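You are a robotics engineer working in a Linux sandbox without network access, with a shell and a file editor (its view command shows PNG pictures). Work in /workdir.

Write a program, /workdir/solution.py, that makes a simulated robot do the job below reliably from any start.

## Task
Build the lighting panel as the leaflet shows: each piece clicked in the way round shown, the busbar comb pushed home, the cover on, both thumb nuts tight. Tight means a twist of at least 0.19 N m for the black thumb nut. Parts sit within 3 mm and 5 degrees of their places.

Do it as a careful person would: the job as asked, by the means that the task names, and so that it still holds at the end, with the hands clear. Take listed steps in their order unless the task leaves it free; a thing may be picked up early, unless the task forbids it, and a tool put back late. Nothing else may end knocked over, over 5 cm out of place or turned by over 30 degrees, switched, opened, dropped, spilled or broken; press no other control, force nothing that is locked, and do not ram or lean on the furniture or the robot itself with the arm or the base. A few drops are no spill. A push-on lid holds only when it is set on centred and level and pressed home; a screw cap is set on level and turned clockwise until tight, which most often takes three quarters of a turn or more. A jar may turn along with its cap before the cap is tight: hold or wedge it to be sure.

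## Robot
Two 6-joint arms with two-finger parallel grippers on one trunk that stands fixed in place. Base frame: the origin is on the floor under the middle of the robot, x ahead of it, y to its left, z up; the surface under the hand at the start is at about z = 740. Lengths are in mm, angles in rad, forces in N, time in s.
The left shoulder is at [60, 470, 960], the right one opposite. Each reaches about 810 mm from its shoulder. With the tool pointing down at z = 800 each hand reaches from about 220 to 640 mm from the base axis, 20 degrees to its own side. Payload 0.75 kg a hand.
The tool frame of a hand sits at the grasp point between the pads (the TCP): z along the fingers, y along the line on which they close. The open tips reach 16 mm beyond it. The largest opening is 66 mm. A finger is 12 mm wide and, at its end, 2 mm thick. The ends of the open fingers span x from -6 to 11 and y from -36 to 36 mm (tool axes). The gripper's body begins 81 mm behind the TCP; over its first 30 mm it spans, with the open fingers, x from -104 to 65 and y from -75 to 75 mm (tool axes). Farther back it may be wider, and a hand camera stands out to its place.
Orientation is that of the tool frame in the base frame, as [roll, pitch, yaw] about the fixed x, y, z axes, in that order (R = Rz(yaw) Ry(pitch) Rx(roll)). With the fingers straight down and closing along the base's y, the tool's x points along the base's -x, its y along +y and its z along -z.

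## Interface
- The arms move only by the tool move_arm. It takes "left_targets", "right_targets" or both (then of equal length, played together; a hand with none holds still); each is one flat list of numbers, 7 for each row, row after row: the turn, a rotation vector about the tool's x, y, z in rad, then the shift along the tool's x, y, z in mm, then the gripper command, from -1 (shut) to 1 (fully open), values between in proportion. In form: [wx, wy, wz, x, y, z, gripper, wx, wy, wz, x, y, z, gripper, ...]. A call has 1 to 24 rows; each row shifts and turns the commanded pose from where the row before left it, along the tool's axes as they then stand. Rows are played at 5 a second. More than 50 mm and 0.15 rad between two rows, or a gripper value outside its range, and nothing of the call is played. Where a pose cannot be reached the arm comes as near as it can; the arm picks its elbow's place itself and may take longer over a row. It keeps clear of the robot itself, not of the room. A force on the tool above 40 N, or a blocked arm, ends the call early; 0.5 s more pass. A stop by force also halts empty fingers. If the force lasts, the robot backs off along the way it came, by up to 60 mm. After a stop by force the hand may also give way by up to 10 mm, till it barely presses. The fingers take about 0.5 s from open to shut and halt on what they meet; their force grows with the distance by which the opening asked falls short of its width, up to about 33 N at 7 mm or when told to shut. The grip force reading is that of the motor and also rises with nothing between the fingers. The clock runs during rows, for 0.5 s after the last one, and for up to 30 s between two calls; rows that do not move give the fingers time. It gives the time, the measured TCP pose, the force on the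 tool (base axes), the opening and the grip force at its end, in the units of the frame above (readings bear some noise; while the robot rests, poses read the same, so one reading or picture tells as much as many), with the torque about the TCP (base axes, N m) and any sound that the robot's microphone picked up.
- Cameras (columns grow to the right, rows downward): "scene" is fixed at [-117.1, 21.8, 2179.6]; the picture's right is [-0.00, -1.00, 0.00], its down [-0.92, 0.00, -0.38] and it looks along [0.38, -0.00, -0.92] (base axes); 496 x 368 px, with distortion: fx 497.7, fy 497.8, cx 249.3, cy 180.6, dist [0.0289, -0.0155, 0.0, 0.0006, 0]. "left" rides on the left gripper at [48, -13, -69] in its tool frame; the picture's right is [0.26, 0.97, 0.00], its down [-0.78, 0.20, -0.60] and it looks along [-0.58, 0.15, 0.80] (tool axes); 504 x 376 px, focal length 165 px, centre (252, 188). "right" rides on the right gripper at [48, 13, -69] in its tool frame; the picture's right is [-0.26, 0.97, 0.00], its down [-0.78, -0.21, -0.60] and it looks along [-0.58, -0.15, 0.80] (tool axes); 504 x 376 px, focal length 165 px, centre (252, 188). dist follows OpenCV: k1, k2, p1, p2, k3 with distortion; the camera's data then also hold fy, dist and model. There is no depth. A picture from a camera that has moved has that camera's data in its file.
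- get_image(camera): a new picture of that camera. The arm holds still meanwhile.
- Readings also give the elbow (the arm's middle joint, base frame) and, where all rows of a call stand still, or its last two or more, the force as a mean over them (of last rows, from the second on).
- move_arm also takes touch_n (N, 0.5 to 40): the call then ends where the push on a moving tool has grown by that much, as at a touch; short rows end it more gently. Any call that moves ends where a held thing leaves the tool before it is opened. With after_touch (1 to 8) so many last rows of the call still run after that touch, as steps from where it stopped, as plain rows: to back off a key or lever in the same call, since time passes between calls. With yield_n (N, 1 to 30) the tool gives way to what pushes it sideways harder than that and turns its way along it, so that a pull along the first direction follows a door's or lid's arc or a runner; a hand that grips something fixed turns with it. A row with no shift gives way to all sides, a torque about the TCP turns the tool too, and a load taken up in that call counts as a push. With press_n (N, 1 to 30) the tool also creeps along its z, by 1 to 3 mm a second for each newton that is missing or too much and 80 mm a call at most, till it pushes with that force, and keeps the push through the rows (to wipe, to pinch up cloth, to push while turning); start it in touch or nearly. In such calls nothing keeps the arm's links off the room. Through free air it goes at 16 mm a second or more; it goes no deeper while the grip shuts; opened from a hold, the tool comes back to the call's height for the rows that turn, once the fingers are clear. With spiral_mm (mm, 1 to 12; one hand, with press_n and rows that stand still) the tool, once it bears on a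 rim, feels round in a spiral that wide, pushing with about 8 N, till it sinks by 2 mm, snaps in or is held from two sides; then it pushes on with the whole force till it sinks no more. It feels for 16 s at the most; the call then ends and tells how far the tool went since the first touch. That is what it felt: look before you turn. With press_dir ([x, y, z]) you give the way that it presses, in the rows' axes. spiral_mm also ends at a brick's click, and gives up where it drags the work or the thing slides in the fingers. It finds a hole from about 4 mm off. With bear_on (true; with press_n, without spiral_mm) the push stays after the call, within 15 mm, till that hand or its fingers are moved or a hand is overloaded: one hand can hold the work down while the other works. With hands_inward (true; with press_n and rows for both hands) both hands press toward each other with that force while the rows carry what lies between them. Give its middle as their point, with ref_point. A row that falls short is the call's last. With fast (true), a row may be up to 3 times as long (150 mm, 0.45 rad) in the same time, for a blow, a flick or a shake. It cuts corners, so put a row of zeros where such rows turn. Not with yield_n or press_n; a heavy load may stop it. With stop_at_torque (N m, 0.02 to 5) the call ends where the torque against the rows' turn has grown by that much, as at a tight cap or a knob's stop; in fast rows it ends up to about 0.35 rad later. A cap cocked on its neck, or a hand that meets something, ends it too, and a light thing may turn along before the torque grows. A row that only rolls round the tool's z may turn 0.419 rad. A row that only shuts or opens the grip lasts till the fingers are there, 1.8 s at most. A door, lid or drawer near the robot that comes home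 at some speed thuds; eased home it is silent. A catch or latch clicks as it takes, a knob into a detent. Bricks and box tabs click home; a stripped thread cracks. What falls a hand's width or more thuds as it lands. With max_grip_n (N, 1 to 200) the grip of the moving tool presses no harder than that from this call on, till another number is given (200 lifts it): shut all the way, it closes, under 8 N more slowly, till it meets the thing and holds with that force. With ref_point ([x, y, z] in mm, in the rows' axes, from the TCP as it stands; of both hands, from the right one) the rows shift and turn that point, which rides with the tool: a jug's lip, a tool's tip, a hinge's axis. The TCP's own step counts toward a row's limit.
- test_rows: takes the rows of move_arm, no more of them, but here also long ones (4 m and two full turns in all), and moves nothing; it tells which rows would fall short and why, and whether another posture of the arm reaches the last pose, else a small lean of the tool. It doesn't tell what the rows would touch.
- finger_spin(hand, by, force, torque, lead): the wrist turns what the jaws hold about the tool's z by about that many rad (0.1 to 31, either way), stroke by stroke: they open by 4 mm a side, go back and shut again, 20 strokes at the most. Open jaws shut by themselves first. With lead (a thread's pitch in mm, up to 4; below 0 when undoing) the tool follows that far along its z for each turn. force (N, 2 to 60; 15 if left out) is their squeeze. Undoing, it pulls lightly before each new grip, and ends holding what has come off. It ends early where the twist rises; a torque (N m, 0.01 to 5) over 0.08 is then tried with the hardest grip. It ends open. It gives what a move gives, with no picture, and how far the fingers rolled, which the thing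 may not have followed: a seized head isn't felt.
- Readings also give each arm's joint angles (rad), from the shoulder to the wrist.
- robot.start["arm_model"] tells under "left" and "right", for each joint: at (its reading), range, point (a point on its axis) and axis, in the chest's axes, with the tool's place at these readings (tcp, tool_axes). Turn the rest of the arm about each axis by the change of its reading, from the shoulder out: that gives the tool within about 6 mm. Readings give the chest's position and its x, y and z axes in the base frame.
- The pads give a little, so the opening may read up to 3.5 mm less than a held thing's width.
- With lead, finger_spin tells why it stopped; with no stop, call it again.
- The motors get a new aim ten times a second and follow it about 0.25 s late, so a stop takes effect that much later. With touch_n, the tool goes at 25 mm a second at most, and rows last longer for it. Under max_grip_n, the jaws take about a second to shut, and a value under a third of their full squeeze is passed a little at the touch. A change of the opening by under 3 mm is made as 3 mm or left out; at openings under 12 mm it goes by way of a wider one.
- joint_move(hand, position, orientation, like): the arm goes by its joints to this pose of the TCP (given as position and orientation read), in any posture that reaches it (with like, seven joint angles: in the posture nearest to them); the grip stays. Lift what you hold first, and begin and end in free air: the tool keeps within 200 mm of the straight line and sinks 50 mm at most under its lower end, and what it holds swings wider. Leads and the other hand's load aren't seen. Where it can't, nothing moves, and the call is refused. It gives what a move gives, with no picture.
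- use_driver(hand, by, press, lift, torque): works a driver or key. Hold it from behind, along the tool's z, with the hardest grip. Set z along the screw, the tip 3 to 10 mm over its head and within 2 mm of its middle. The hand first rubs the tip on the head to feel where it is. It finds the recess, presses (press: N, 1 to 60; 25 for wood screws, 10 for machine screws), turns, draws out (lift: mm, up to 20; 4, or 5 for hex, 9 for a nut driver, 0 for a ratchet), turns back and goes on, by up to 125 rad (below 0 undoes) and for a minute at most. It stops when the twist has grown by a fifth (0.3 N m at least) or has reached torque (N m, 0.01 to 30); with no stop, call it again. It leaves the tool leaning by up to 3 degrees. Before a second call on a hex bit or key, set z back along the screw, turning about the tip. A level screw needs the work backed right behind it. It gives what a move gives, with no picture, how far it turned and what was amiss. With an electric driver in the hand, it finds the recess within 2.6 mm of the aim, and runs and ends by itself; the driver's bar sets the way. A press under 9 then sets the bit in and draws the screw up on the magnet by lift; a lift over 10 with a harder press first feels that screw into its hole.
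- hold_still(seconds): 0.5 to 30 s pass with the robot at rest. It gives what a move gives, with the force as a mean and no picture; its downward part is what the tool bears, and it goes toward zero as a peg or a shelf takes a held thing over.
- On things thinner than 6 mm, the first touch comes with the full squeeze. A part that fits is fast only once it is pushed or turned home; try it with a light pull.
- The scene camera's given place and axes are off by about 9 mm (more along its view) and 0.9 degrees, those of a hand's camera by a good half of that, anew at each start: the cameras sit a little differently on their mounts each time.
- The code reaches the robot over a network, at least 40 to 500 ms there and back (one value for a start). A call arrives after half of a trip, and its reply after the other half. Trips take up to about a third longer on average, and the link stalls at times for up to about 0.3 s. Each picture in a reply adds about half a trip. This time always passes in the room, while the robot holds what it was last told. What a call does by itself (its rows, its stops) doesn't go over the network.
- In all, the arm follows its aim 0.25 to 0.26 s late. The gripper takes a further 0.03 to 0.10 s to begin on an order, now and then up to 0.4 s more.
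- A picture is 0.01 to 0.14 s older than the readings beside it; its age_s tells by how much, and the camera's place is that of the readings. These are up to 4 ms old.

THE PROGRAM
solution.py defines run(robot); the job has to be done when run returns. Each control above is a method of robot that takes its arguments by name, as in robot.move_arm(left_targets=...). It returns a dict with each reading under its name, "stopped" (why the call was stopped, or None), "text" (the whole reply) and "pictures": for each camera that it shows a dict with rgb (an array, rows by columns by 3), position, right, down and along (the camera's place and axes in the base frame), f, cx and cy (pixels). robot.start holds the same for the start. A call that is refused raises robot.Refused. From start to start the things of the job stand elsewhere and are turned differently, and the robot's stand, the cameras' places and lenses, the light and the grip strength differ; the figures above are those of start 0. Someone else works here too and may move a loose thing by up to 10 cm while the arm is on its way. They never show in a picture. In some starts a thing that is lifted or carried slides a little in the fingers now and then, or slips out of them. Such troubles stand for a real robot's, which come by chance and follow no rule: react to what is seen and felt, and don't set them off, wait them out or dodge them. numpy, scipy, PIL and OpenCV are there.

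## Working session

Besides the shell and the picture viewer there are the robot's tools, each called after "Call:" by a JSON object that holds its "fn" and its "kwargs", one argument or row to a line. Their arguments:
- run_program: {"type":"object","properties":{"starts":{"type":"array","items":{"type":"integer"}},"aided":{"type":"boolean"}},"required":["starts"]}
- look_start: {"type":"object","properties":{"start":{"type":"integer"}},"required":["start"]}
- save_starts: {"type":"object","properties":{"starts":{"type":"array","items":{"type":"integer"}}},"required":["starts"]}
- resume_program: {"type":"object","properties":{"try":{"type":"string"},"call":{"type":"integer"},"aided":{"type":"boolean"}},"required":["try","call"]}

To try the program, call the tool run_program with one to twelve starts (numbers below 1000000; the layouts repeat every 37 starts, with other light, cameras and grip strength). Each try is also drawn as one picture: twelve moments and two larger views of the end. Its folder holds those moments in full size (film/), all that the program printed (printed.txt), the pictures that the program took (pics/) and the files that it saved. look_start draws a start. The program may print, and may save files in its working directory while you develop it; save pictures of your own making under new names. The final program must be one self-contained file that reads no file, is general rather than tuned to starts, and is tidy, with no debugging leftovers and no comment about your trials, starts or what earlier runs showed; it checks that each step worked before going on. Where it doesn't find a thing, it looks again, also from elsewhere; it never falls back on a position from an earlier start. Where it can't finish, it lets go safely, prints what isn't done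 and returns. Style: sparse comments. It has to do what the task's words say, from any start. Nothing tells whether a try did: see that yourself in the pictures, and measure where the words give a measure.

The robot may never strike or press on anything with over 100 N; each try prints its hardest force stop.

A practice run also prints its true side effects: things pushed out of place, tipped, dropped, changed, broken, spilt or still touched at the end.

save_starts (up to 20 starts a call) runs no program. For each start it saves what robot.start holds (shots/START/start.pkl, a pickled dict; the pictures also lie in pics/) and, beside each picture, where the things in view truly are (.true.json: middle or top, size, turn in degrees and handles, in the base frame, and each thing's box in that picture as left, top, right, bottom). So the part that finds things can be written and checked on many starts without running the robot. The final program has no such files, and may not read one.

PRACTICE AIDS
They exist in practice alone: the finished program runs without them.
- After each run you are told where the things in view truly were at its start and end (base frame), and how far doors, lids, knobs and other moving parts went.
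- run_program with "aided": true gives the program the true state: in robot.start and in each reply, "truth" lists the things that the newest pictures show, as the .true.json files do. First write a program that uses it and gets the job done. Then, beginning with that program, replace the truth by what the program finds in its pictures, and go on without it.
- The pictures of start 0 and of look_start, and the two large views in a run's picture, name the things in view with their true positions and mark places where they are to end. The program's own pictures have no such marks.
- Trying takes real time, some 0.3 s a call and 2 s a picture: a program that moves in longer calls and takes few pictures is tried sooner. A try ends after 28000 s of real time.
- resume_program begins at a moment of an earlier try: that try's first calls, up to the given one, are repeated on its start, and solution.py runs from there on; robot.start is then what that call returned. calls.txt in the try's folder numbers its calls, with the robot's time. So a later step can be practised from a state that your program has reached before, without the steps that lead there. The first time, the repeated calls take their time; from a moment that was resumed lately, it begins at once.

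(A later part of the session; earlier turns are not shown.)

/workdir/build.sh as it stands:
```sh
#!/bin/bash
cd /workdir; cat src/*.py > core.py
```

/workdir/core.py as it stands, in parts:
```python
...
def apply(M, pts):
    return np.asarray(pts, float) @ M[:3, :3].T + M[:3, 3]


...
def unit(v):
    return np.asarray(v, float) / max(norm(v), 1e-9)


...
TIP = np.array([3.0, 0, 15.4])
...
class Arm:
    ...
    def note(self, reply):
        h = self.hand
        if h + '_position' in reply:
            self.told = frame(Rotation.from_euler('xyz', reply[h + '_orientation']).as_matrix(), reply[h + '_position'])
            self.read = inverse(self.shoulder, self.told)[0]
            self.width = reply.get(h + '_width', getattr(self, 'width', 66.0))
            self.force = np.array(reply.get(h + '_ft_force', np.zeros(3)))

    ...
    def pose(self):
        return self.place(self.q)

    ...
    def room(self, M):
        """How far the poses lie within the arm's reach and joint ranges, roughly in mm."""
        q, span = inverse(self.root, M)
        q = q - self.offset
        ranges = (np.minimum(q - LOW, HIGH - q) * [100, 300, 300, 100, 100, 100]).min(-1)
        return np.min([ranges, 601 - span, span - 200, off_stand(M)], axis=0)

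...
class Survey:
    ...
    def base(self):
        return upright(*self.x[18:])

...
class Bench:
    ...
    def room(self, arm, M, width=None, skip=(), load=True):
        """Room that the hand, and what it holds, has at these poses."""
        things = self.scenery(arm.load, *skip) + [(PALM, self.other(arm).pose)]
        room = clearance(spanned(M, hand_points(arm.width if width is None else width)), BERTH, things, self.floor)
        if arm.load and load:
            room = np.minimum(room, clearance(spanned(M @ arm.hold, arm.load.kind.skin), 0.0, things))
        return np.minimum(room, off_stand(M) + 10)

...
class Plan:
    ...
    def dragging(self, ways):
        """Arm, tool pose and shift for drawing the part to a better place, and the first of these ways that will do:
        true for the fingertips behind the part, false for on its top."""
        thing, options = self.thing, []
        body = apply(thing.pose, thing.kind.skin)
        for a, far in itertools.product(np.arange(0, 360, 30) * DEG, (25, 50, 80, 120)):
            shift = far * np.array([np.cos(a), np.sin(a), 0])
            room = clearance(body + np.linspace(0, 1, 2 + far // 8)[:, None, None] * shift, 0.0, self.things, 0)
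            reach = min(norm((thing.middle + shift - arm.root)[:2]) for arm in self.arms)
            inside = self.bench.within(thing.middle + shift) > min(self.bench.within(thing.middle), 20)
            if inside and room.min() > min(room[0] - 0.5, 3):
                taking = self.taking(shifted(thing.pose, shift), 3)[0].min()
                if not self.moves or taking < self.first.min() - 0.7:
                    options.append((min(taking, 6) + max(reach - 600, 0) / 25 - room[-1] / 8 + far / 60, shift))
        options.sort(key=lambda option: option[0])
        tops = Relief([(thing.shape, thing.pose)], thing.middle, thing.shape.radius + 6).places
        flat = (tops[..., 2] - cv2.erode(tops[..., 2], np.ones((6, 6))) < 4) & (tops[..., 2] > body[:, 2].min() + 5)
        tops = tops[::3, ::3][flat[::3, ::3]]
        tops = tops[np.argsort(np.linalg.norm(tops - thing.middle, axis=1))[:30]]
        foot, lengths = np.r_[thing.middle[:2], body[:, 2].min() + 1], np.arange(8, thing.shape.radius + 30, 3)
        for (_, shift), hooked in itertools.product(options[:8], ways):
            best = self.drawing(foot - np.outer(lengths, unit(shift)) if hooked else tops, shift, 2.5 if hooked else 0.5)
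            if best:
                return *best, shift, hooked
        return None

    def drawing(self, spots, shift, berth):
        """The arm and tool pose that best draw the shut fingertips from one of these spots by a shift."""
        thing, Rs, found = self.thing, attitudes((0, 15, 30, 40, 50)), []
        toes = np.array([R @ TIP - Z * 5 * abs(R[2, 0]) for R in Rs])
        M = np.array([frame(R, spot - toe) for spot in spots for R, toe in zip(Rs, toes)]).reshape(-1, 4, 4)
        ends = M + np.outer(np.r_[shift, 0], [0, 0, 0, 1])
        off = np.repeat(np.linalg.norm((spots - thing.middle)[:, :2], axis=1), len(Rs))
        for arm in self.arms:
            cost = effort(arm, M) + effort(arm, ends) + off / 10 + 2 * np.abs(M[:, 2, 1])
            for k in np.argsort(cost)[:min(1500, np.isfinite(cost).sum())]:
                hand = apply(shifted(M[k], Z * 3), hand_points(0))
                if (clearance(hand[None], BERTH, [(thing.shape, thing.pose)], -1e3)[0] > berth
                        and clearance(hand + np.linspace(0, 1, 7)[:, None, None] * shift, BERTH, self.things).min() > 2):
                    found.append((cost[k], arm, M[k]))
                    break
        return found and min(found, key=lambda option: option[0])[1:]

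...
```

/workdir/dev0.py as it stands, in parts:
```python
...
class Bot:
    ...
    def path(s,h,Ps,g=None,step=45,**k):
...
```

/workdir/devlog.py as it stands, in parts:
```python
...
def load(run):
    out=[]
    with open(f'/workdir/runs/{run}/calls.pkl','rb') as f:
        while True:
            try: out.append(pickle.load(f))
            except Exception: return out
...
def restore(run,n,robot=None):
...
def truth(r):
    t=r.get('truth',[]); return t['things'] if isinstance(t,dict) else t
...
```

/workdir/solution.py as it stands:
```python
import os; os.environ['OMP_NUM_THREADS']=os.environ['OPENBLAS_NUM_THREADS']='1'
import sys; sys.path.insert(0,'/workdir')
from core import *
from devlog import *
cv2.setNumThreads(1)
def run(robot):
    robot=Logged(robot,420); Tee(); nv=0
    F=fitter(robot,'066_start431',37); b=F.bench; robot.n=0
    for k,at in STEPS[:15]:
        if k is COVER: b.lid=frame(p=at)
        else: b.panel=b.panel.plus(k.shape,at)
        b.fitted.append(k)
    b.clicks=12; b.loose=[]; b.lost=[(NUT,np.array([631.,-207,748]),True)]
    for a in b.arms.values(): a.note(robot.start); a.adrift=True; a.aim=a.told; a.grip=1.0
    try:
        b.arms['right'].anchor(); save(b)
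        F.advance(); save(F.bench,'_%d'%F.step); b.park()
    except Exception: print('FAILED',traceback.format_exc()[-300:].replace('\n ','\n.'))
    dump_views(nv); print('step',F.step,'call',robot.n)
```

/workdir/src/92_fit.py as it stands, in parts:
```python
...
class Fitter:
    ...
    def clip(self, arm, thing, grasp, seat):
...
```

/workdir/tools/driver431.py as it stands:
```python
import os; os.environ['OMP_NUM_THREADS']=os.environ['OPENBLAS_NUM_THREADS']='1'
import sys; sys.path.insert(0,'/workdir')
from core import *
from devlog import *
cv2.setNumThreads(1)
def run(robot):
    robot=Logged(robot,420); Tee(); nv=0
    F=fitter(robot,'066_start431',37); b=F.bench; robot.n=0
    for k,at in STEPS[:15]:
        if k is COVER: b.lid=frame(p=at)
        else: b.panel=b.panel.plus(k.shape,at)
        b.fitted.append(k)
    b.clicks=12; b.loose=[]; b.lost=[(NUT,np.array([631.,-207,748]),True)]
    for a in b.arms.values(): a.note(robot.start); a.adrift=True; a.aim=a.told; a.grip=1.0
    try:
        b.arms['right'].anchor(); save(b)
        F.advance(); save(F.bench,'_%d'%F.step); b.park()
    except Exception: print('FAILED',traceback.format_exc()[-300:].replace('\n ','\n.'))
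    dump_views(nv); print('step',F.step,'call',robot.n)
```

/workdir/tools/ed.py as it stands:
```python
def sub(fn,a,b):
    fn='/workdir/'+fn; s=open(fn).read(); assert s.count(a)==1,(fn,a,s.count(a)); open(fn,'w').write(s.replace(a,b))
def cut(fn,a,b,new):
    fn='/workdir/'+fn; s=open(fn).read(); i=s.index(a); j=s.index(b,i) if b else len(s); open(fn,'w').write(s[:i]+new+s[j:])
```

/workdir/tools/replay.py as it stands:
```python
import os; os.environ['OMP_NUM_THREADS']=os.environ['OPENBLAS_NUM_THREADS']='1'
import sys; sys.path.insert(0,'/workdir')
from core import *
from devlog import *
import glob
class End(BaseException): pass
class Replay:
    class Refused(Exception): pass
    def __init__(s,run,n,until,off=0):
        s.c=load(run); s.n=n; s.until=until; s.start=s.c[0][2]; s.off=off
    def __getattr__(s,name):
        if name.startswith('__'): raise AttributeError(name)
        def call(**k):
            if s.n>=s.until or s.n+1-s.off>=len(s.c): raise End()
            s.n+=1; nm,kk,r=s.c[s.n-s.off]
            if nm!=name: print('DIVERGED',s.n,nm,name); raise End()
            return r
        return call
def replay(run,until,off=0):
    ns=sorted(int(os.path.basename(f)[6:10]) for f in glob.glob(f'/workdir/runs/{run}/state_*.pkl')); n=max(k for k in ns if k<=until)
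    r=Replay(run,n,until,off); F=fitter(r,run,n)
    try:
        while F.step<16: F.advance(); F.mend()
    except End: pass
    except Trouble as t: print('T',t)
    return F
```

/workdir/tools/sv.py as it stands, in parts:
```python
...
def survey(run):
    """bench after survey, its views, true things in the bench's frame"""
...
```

```bash
cd /workdir && export OMP_NUM_THREADS=1 OPENBLAS_NUM_THREADS=1 && cut -c1-160 runs/068_start431/log.txt | head -70; cd tools; python - <<'E'
from replay import *
c=load('068_start431'); b=restore('066_start431',37); a=b.arms['right']
L=b.survey.base@b.leaflet; print('my leaflet',L[:3,3],np.degrees(np.arctan2(L[1,0],L[0,0])),'base',b.survey.base[:3,3], 'root',a.root,np.degrees(a.offset))
for nm,k,r in c:
    for t in truth(r):
        if t['name']=='leaflet': lf=t
print(lf)
for i,(nm,k,r) in enumerate(c[:60]):
    a.note(r)
    n=[t for t in truth(r) if 'nut' in t['name'] and t['centre'][2]<770]
    print(i,nm,apply(a.pose,TIP).round(1),'tilt %.0f'%np.degrees(np.arccos(-a.pose[2,2])),'room %.0f'%a.room(a.pose),'q1 %.3f'%a.read[1],a.force.round(0),round(a.width),[(t['centre'],t['tilt']) for t in n])
E
```

```text
  drag inf call 7
   look 0.43 [387.7   0.5   0.5   1. ] [-4.9 -3.3 -1.1  0.  -0.   0.2] inf
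   drag False [-103.9  -60.     0. ] [ -6.7  -0.8 -11.8  -0.6   1.    0.6] [1.3 1.1 1.7]
   dragged [-113.6  -59.6  -15.2   -0.9    1.3    0.8] [5.8 3.3 1.2]
   forget black thumb nut [ 588.1 -222.3  748.6]
  drag inf call 19
   look 0.57 [405.4   0.7   0.6   1. ] [ 1.7  3.2 -0.3  0.  -0.  -0.4] inf
   drag False [-103.9  -60.     0. ] [-1.  -0.5 -2.2 -0.1  0.4 -0.1] [2.7 0.8 6.1]
   dragged [-115.1  -61.9  -16.6   -0.9    2.3    0.4] [ 5.8  1.8 -3.7]
   forget black thumb nut [ 585.8 -222.1  748.6]
  drag inf call 35
   look 0.6 [397.9   0.7   0.6   1. ] [ 3.7  0.8 -0.6  0.  -0.  -0.5] inf
   drag False [-103.9  -60.     0. ] [-1.2 -0.4 -1.9  0.1  0.4  0.2] [1.8 1.3 6.8]
   dragged [-114.5  -60.6  -16.7   -0.4    2.     0.9] [ 4.8  1.2 -4.1]
   forget black thumb nut [ 587.3 -220.7  748.6]
  drag inf call 47
   look 0.57 [393.9   0.7   0.6   1. ] [ 3.2  1.4 -0.3  0.  -0.  -0.2] inf
   drag False [-103.9  -60.     0. ] [-0.4 -0.6 -2.2 -0.2  0.4 -0.1] [-3.  -1.1  8. ]
   dragged [-114.5  -62.8  -16.6   -1.     1.9    0.6] [ 4.4  2.5 -3.5]
   forget black thumb nut [ 586.4 -222.5  748.6]
  drag inf call 57
   look 0.57 [405.7   0.7   0.6   1. ] [ 3.5  1.7 -0.3  0.  -0.  -0.1] inf
   drag False [-103.9  -60.     0. ] [-0.8 -0.2 -1.7 -0.1  0.2 -0.1] [-3.5 -1.4  7.9]
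   dragged [-114.4  -63.   -16.8   -0.8    2.1    0.4] [ 4.   1.5 -3.3]
   forget black thumb nut [ 588.  -222.9  748.6]
  drag inf call 67
   look 0.55 [414.    0.7   0.6   1. ] [ 3.1  2.  -0.2  0.  -0.  -0.5] inf
   drag False [-103.9  -60.     0. ] [-1.4 -1.3 -3.1 -0.   0.4 -0.2] [0.8 0.6 7.2]
   dragged [-114.4  -62.7  -16.7   -0.7    2.1    0.3] [ 4.9  1.7 -3.3]
   forget black thumb nut [ 588.4 -220.9  748.6]
   forget black thumb nut [ 698.7 -160.9  748.6]
  trouble at call 78
Setback: found no way to bring the black thumb nut.
   forget black thumb nut [ 704.1 -157.9  747.9]
  trouble at call 84
Setback: found no way to bring the black thumb nut.
   forget black thumb nut [ 701.4 -160.6  753. ]
  trouble at call 90
Setback: found no way to bring the black thumb nut.
FAILED ack (most recent call last):
. File "solution.py", line 17, in run
.   F.advance(); save(F.bench,'_%d'%F.step); b.park()
.   ~~~~~~~~~^^
. File "/workdir/core.py", line 2611, in advance
.   raise Trouble('the %s could not be fitted' % kind.name)
core.Trouble: the black thumb nut could not be fitted

step 15 call 90
my leaflet [649.28  67.09 740.  ] -91.80780661887536 base [421.09 124.33 740.  ] root [  59.9  -472.04  960.42] [-0.24 -0.01  0.2   1.54 -0.26 -2.41]
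{'name': 'leaflet', 'centre': [752.0, 65.0, 873.0], 'size': [420.0, 193.0, 265.0], 'yaw': -92.0, 'tilt': 0, 'foot_top_z': [740.0, 1005.0]}
0 start [ 616.7 -206.8  860.6] tilt 15 room 20 q1 0.903 [11.  5.  0.] 40 [([704.0, -161.0, 748.0], 180)]
1 joint_move [ 615.1 -207.5  860.2] tilt 14 room 20 q1 0.902 [-2. -2. -1.] 40 [([704.0, -161.0, 748.0], 180)]
2 move_arm [ 620.5 -205.4  860.8] tilt 15 room 16 q1 0.927 [-10.  -5.   1.] 66 [([704.0, -161.0, 748.0], 180)]
3 get_image [ 620.5 -205.4  860.8] tilt 15 room 16 q1 0.927 [-10.  -5.   1.] 66 [([704.0, -161.0, 748.0], 180)]
4 move_arm [ 595.6 -188.5  853. ] tilt 30 room 12 q1 1.005 [-3. -2.  1.] 66 [([704.0, -161.0, 748.0], 180)]
5 get_image [ 595.6 -188.5  853. ] tilt 30 room 12 q1 1.005 [-3. -2.  1.] 66 [([704.0, -161.0, 748.0], 180)]
6 move_arm [ 633.7 -270.3  844.8] tilt 30 room 15 q1 1.002 [ 2.  1. -0.] 66 [([704.0, -161.0, 748.0], 180)]
7 get_image [ 633.7 -270.3  844.8] tilt 30 room 15 q1 1.002 [ 2.  1. -0.] 66 [([704.0, -161.0, 748.0], 180)]
8 move_arm [ 674.8 -187.5  804.1] tilt 50 room 27 q1 0.898 [ 7.  2. -4.] 66 [([704.0, -161.0, 748.0], 180)]
9 get_image [ 674.8 -187.5  804.1] tilt 50 room 27 q1 0.898 [ 7.  2. -4.] 66 [([704.0, -161.0, 748.0], 180)]
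10 move_arm [ 688.  -171.5  770.8] tilt 50 room 27 q1 1.028 [-8. -3.  2.] 0 [([704.0, -161.0, 748.0], 180)]
11 move_arm [ 692.9 -165.7  762.6] tilt 50 room 27 q1 1.070 [-7. -2.  3.] 0 [([704.0, -161.0, 748.0], 180)]
12 move_arm [ 686.5 -165.9  748. ] tilt 49 room 27 q1 1.087 [1. 1. 2.] 0 [([704.0, -161.0, 748.0], 180)]
13 move_arm [ 579.7 -224.6  744.5] tilt 48 room 27 q1 0.782 [6. 3. 1.] 0 [([704.0, -161.0, 748.0], 180)]
14 move_arm [ 580.8 -224.9  745.5] tilt 49 room 26 q1 0.781 [ 4.  0. -2.] 0 [([704.0, -161.0, 748.0], 180)]
15 move_arm [ 565.4 -239.9  791.6] tilt 49 room 26 q1 0.623 [ 3.  2. -4.] 0 [([704.0, -161.0, 748.0], 180)]
16 move_arm [ 564.6 -239.7  790.8] tilt 48 room 26 q1 0.624 [-0. -0. -1.] 66 [([704.0, -161.0, 748.0], 180)]
17 get_image [ 564.6 -239.7  790.8] tilt 48 room 26 q1 0.624 [-0. -0. -1.] 66 [([704.0, -161.0, 748.0], 180)]
18 move_arm [ 551.1 -269.5  906. ] tilt 15 room 93 q1 0.485 [ 0.  0. -2.] 66 [([704.0, -161.0, 748.0], 180)]
19 get_image [ 551.1 -269.5  906. ] tilt 15 room 93 q1 0.485 [ 0.  0. -2.] 66 [([704.0, -161.0, 748.0], 180)]
20 move_arm [ 632.5 -202.1  837.6] tilt 32 room 60 q1 0.779 [-6. -2.  2.] 66 [([704.0, -161.0, 748.0], 180)]
21 move_arm [ 675.2 -185.5  804.9] tilt 40 room 44 q1 0.931 [-8. -2.  1.] 66 [([704.0, -161.0, 748.0], 180)]
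22 get_image [ 675.2 -185.5  804.9] tilt 40 room 44 q1 0.931 [-8. -2.  1.] 66 [([704.0, -161.0, 748.0], 180)]
23 move_arm [ 693.5 -168.1  771.1] tilt 40 room 28 q1 1.094 [-8. -3.  2.] 0 [([704.0, -161.0, 748.0], 180)]
24 move_arm [ 696.1 -160.6  762.4] tilt 40 room 21 q1 1.140 [-10.  -3.   2.] 0 [([704.0, -161.0, 748.0], 180)]
25 move_arm [ 697.7 -159.3  763.6] tilt 40 room 18 q1 1.149 [-10.  -4.   2.] 0 [([704.0, -161.0, 748.0], 180)]
26 move_arm [ 698.6 -159.9  765.4] tilt 40 room 18 q1 1.151 [-9. -3.  2.] 0 [([704.0, -161.0, 748.0], 180)]
27 move_arm [ 697.5 -162.5  757.8] tilt 40 room 17 q1 1.152 [3. 1. 6.] 0 [([704.0, -161.0, 748.0], 180)]
28 move_arm [ 583.4 -223.9  743.3] tilt 38 room 19 q1 0.780 [ 6.  2. -4.] 0 []
29 move_arm [ 583.3 -224.1  743.3] tilt 38 room 19 q1 0.780 [-0.  1. -1.] 0 []
30 move_arm [ 569.2 -235.4  792.4] tilt 38 room 23 q1 0.626 [ 4.  3. -3.] 0 []
31 move_arm [ 568.9 -235.5  792.3] tilt 38 room 24 q1 0.626 [1. 1. 0.] 66 []
32 get_image [ 568.9 -235.5  792.3] tilt 38 room 24 q1 0.626 [1. 1. 0.] 66 []
33 joint_move [ 567.  -235.8  790.9] tilt 37 room 24 q1 0.626 [-1.  0. -2.] 66 []
34 move_arm [ 548.9 -280.6  903.1] tilt 15 room 91 q1 0.471 [-1.  1. -3.] 66 []
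35 get_image [ 548.9 -280.6  903.1] tilt 15 room 91 q1 0.471 [-1.  1. -3.] 66 []
36 move_arm [ 674.5 -184.2  805.4] tilt 40 room 44 q1 0.929 [-7. -3.  1.] 66 []
37 get_image [ 674.5 -184.2  805.4] tilt 40 room 44 q1 0.929 [-7. -3.  1.] 66 []
38 move_arm [ 695.4 -168.2  771.5] tilt 40 room 27 q1 1.099 [-10.  -3.   1.] 0 []
39 move_arm [ 699.4 -160.   762.7] tilt 40 room 17 q1 1.154 [-9. -4.  2.] 0 []
40 move_arm [ 698.3 -159.3  764.4] tilt 40 room 17 q1 1.153 [-6. -2.  1.] 0 []
41 move_arm [ 698.8 -160.2  765. ] tilt 40 room 17 q1 1.153 [-1.  1.  0.] 0 []
42 move_arm [ 697.9 -162.1  757.8] tilt 40 room 16 q1 1.155 [2. 1. 7.] 0 [([704.0, -161.0, 748.0], 180)]
43 move_arm [ 584.7 -222.4  743. ] tilt 38 room 20 q1 0.785 [ 5.  1. -4.] 0 [([704.0, -161.0, 748.0], 180)]
44 move_arm [ 585.6 -222.6  744. ] tilt 38 room 19 q1 0.785 [-2. -1.  0.] 0 [([704.0, -161.0, 748.0], 180)]
45 move_arm [ 571.6 -234.6  793.3] tilt 39 room 23 q1 0.630 [ 3.  1. -3.] 0 [([704.0, -161.0, 748.0], 180)]
46 move_arm [ 571.6 -234.9  793.1] tilt 38 room 24 q1 0.630 [ 1.  1. -1.] 66 [([704.0, -161.0, 748.0], 180)]
47 get_image [ 571.6 -234.9  793.1] tilt 38 room 24 q1 0.630 [ 1.  1. -1.] 66 [([704.0, -161.0, 748.0], 180)]
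48 move_arm [ 674.2 -184.9  805.6] tilt 40 room 43 q1 0.926 [-9. -3.  1.] 66 [([704.0, -161.0, 748.0], 180)]
49 get_image [ 674.2 -184.9  805.6] tilt 40 room 43 q1 0.926 [-9. -3.  1.] 66 [([704.0, -161.0, 748.0], 180)]
50 move_arm [ 695.5 -167.6  769.6] tilt 40 room 25 q1 1.109 [-9. -4.  2.] 0 [([704.0, -161.0, 748.0], 180)]
51 move_arm [ 698.5 -161.6  763.6] tilt 40 room 19 q1 1.148 [-10.  -4.   2.] 0 [([704.0, -161.0, 748.0], 180)]
52 move_arm [ 698.8 -162.3  757.7] tilt 40 room 15 q1 1.160 [-3. -1.  8.] 0 [([705.0, -160.0, 748.0], 180)]
53 move_arm [ 584.6 -224.5  743.3] tilt 38 room 19 q1 0.782 [ 4.  2. -4.] 0 [([706.0, -160.0, 748.0], 180)]
54 move_arm [ 584.8 -225.2  743.2] tilt 38 room 19 q1 0.781 [ 2.  0. -1.] 0 [([706.0, -160.0, 748.0], 180)]
55 move_arm [ 572.4 -237.7  792.4] tilt 38 room 23 q1 0.630 [ 4.  2. -3.] 0 [([706.0, -160.0, 748.0], 180)]
56 move_arm [ 572.1 -237.8  792.2] tilt 38 room 24 q1 0.631 [-1. -0. -0.] 66 [([706.0, -160.0, 748.0], 180)]
57 get_image [ 572.1 -237.8  792.2] tilt 38 room 24 q1 0.631 [-1. -0. -0.] 66 [([706.0, -160.0, 748.0], 180)]
58 move_arm [ 675.8 -185.7  803.2] tilt 40 room 44 q1 0.936 [-8. -3.  2.] 66 [([706.0, -160.0, 748.0], 180)]
59 get_image [ 675.8 -185.7  803.2] tilt 40 room 44 q1 0.936 [-8. -3.  2.] 66 [([706.0, -160.0, 748.0], 180)]
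```

```bash
cd /workdir && export OMP_NUM_THREADS=1 OPENBLAS_NUM_THREADS=1 && F=$(grep -l "toes = " src/*.py) && python - $F <<'E'
import sys; sys.path.insert(0,'tools')
from ed import *
f=sys.argv[1]
sub(f,"""        toes = np.array([R @ TIP - Z * 5 * abs(R[2, 0]) for R in Rs])
""","""        toes = np.array([R @ (TIP - X * np.clip(20 * R[2, 0], -5, 5)) for R in Rs])
""")
sub(f,"""            best = self.drawing(foot - np.outer(lengths, unit(shift)) if hooked else tops, shift, 2.5 if hooked else 0.5)
""","""            spots = foot - np.outer(lengths, unit(shift)) if hooked else tops - 2.5 * unit(shift)
            best = self.drawing(spots, shift, 2.5 if hooked else 0.5)
""")
sub(f,'''"""The arm and tool pose that best draw the shut fingertips from one of these spots by a shift."""''','''"""The arm and tool pose that best draw the lowest edge of the shut fingertips from one of these spots by a shift."""''')
E
./build.sh && cp tools/driver431.py solution.py
```

```text
(no output)
```

Call:
{"fn": "resume_program", "kwargs": {
  "try": "065_start431",
  "call": 953,
  "aided": true
}}

```text
start 431: the program ran to its end; ended at 2523 s after 420 calls; force stops 0; side effects: none; picture: runs/069_start431/film.png
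truly, at the start (base frame, mm): busbar comb middle [268.0, 146.0, 748.0], turned 89.0 degrees; white panel cover middle [398.0, 448.0, 766.0], turned -94.0 degrees; blue neutral bar middle [569.0, 182.0, 748.0], turned -179.0 degrees; green earth bar middle [675.0, 390.0, 748.0], turned 126.0 degrees; red main switch middle [423.0, -322.0, 758.0], turned -6.0 degrees; black earth leakage trip middle [339.0, -68.0, 778.0], turned 103.0 degrees; green breaker middle [294.0, -217.0, 778.0], turned -88.0 degrees; green breaker middle [444.0, -84.0, 778.0], turned -119.0 degrees; yellow breaker middle [411.0, -251.0, 778.0], turned -95.0 degrees; blue breaker middle [315.0, -137.0, 778.0], turned -94.0 degrees; blue breaker middle [434.0, -159.0, 778.0], turned -115.0 degrees; grey time switch middle [571.0, -73.0, 758.0], turned -105.0 degrees; white blanking piece middle [544.0, -286.0, 749.0], turned 150.0 degrees; black end stop middle [571.0, 112.0, 745.0], turned -177.0 degrees; black thumb nut middle [631.0, -207.0, 748.0], turned -105.0 degrees; black thumb nut middle [523.0, -372.0, 748.0], turned 128.0 degrees
truly, at the end (base frame, mm): white panel cover middle [424.0, 126.0, 790.0], turned -90.0 degrees; red main switch middle [425.0, 215.0, 784.0], turned -90.0 degrees; black earth leakage trip middle [425.0, 179.0, 784.0], turned -90.0 degrees; green breaker middle [425.0, 152.0, 784.0], turned -90.0 degrees; green breaker middle [425.0, 134.0, 784.0], turned -90.0 degrees; yellow breaker middle [425.0, 116.0, 784.0], turned -90.0 degrees; blue breaker middle [425.0, 98.0, 784.0], turned -90.0 degrees; blue breaker middle [425.0, 80.0, 784.0], turned -90.0 degrees; grey time switch middle [425.0, 53.0, 782.0], turned -90.0 degrees; white blanking piece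 middle [425.0, 26.0, 779.0], turned -90.0 degrees; black thumb nut middle [425.0, -4.0, 802.0], turned 125.0 degrees; black thumb nut middle [425.0, 254.0, 802.0], turned 68.0 degrees; leaflet middle [752.0, 65.0, 873.0], turned -92.0 degrees
Setback: the black thumb nut slipped.
FAILED e.py", line 824, in play
.   reply = self.robot.move_arm(**{self.hand + '_targets': [float(v) for row, _ in some for v in row]}, **options)
. File "/workdir/devlog.py", line 11, in call
.   if s.budget<0: raise SystemError('budget')
.                  ^^^^^^^^^^^^^^^^^^^^^^^^^^^
SystemError: budget

step 16 call 420
```

```bash
cd /workdir && export OMP_NUM_THREADS=1 OPENBLAS_NUM_THREADS=1 && cut -c1-150 runs/069_start431/log.txt | grep -v "wriggle\|stroke" | head -90; grep -c stroke runs/069_start431/log.txt; tail -12 runs/069_start431/log.txt | cut -c1-150
```

```text
  drag inf call 7
   look 0.6 [353.7   0.6   0.6   1. ] [ 0.7 -1.7 -0.3  0.  -0.   0.2] inf
   drag False [-103.9  -60.     0. ] [-2.6  0.4 -2.3 -0.   0.3 -0. ] [1.5 1.3 6.3]
   dragged [-107.   -60.5   -2.1   -0.3    0.1    0. ] [4.8 2.4 3.3]
  takeR fitR 157 cost 2.52 call 17 tilt 5.0 room 31.49
   look 0.6 [462.3   0.6   0.6   1. ] [-2.4  0.9 -0.9  0.  -0.  -0.1] inf
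   near 15 [ 1.5  0.8  1.7 -0.4  0.6 -0.2] [0. 0. 0. 0. 0. 0.]
   in width 23.0 25.6
  trouble at call 28
Setback: the black thumb nut slipped.
   forget black thumb nut [ 509.1 -136.9  749.1]
  takeR passL fitL 221 cost 15.33 call 46 tilt 30.0 room 78.35
   look 0.69 [446.2   0.7   0.7   1. ] [ 1.   0.1  1.  -0.  -0.  -0.3] inf
   near 15 [-0.6 -0.4 -0.6  0.   0.1  0.1] [0. 0. 0. 0. 0. 0.]
   in width 23.8 25.6
   held 0.59 0.62 0.59 [-0.1 -0.2  0.8 -0.   0.  -0. ] 23.8 inf
  passL fitL 155 cost 12.31 call 54 tilt 74.86 room 73.34
   held 0.59 0.63 0.59 [-0.   0.3  0.3  0.  -0.  -0. ] 23.5 inf
   near 15 [-0.9 -0.5 -0.5  0.1 -0.4 -0.2] [-0.1 -0.4 -1.  -0.   0.1 -0. ]
   in width 23.0 25.6
   held 0.59 0.6 0.59 [-1.2  0.1 -0.2 -0.   0.  -0. ] 23.0 inf
  fitL 260 cost 2.28 call 69 tilt 5.1 room 15.35
   held 0.58 0.6 0.58 [ 0.  -0.3  0.2 -0.  -0.   0. ] 23.0 inf
   panel 0.65 [-0.5  0.2 -1.8  0.1 -0.1 -0. ] miss [-1.4  0.5 36.9 -0.3  0.  -0.1]
   hover [ 0  0 26] [ 0.8  0.5 25.9  0.1 -0.4  0.1]
   held 0.59 0.61 0.59 [-0.   0.  -0.1 -0.   0.  -0. ] 23.0 inf
   panel 0.65 [-0.5  0.5 -1.7  0.1 -0.2 -0. ] miss [ 1.1  0.4 25.8  0.1 -0.4  0.1]
   hover [ 0.   0.  17.5] [-0.1 -0.6 17.6  0.1 -0.3  0.2]
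   nudged [ 0.6 -0.2 12.9  0.1 -0.6  0.1]
   bear 1.5 [0.  0.  7.9] [ 0.6 -0.6  9.2  0.2 -0.4  0.1] [ 0.1 -1.1  2.8]
   bear 1.5 [0.  0.  4.2] [ 1.4  0.1  6.   0.2 -0.4  0.1] [ 1.7 -3.4  4.9]
   bear 1.5 [0. 0. 1.] [ 1.3 -0.   6.   0.1 -0.3 -0. ] [-5.2  5.8  6.3]
   bear 1.5 [ 1.3 -0.   1. ] [ 1.4  0.1  5.9 -0.1 -0.   0. ] [ 0.  -0.8 11.1]
   placed 0.54 0.54 0.54 [719.2   0.8   0.7   1. ] [ 1.6  0.1  1.7 -0.1  0.1  0. ]
FAILED e.py", line 824, in play
.   reply = self.robot.move_arm(**{self.hand + '_targets': [float(v) for row, _ in some for v in row]}, **options)
. File "/workdir/devlog.py", line 11, in call
.   if s.budget<0: raise SystemError('budget')
.                  ^^^^^^^^^^^^^^^^^^^^^^^^^^^
SystemError: budget

step 16 call 420
50
   stroke 5.33 24.0 0.1 [23.6 28.  29.2] 23.3 [ 0.6 -0.6 -0.2] 23.74
   stroke 5.44 24.0 0.04 [29.2 34.9 40. ] 23.3 [-0.5  0.4  0.8] -16.35
   stroke 5.56 24.0 0.02 [ 5.3 22.2 38.7] 23.3 [-0.6  1.   1. ] -12.77
   placed 0.54 0.54 0.54 [719.2   0.8   0.7   1. ] [ 1.6  0.1  1.7 -0.1  0.1  0. ]
FAILED e.py", line 824, in play
.   reply = self.robot.move_arm(**{self.hand + '_targets': [float(v) for row, _ in some for v in row]}, **options)
. File "/workdir/devlog.py", line 11, in call
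.   if s.budget<0: raise SystemError('budget')
.                  ^^^^^^^^^^^^^^^^^^^^^^^^^^^
SystemError: budget

step 16 call 420
```

```bash
cd /workdir && export OMP_NUM_THREADS=1 OPENBLAS_NUM_THREADS=1 && ./build.sh && python tools/release.py && cp final.py final_070.py && cp final.py solution.py && wc solution.py && diff final_064.py final_070.py
```

```text
unused []
undefined []
2616 lines; long: 0
  2615  17148 134554 solution.py
1894c1894,1895
<             best = self.drawing(foot - np.outer(lengths, unit(shift)) if hooked else tops, shift, 2.5 if hooked else 0.5)
---
>             spots = foot - np.outer(lengths, unit(shift)) if hooked else tops - 2.5 * unit(shift)
>             best = self.drawing(spots, shift, 2.5 if hooked else 0.5)
1900c1901
<         """The arm and tool pose that best draw the shut fingertips from one of these spots by a shift."""
---
>         """The arm and tool pose that best draw the lowest edge of the shut fingertips from one of these spots by a shift."""
1902c1903
<         toes = np.array([R @ TIP - Z * 5 * abs(R[2, 0]) for R in Rs])
---
>         toes = np.array([R @ (TIP - X * np.clip(20 * R[2, 0], -5, 5)) for R in Rs])
2004c2005,2009
<             arm.jaws(0, rest=1)
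---
>             try:
>                 arm.jaws(0, rest=1)
>             except Trouble:
>                 arm.relax()
>                 arm.jaws(0, rest=1)
2522a2528,2529
>             if not arm.load and arm.grip == -1 and arm.width > 3:
>                 arm.jaws(arm.width + 10, rest=1)
```

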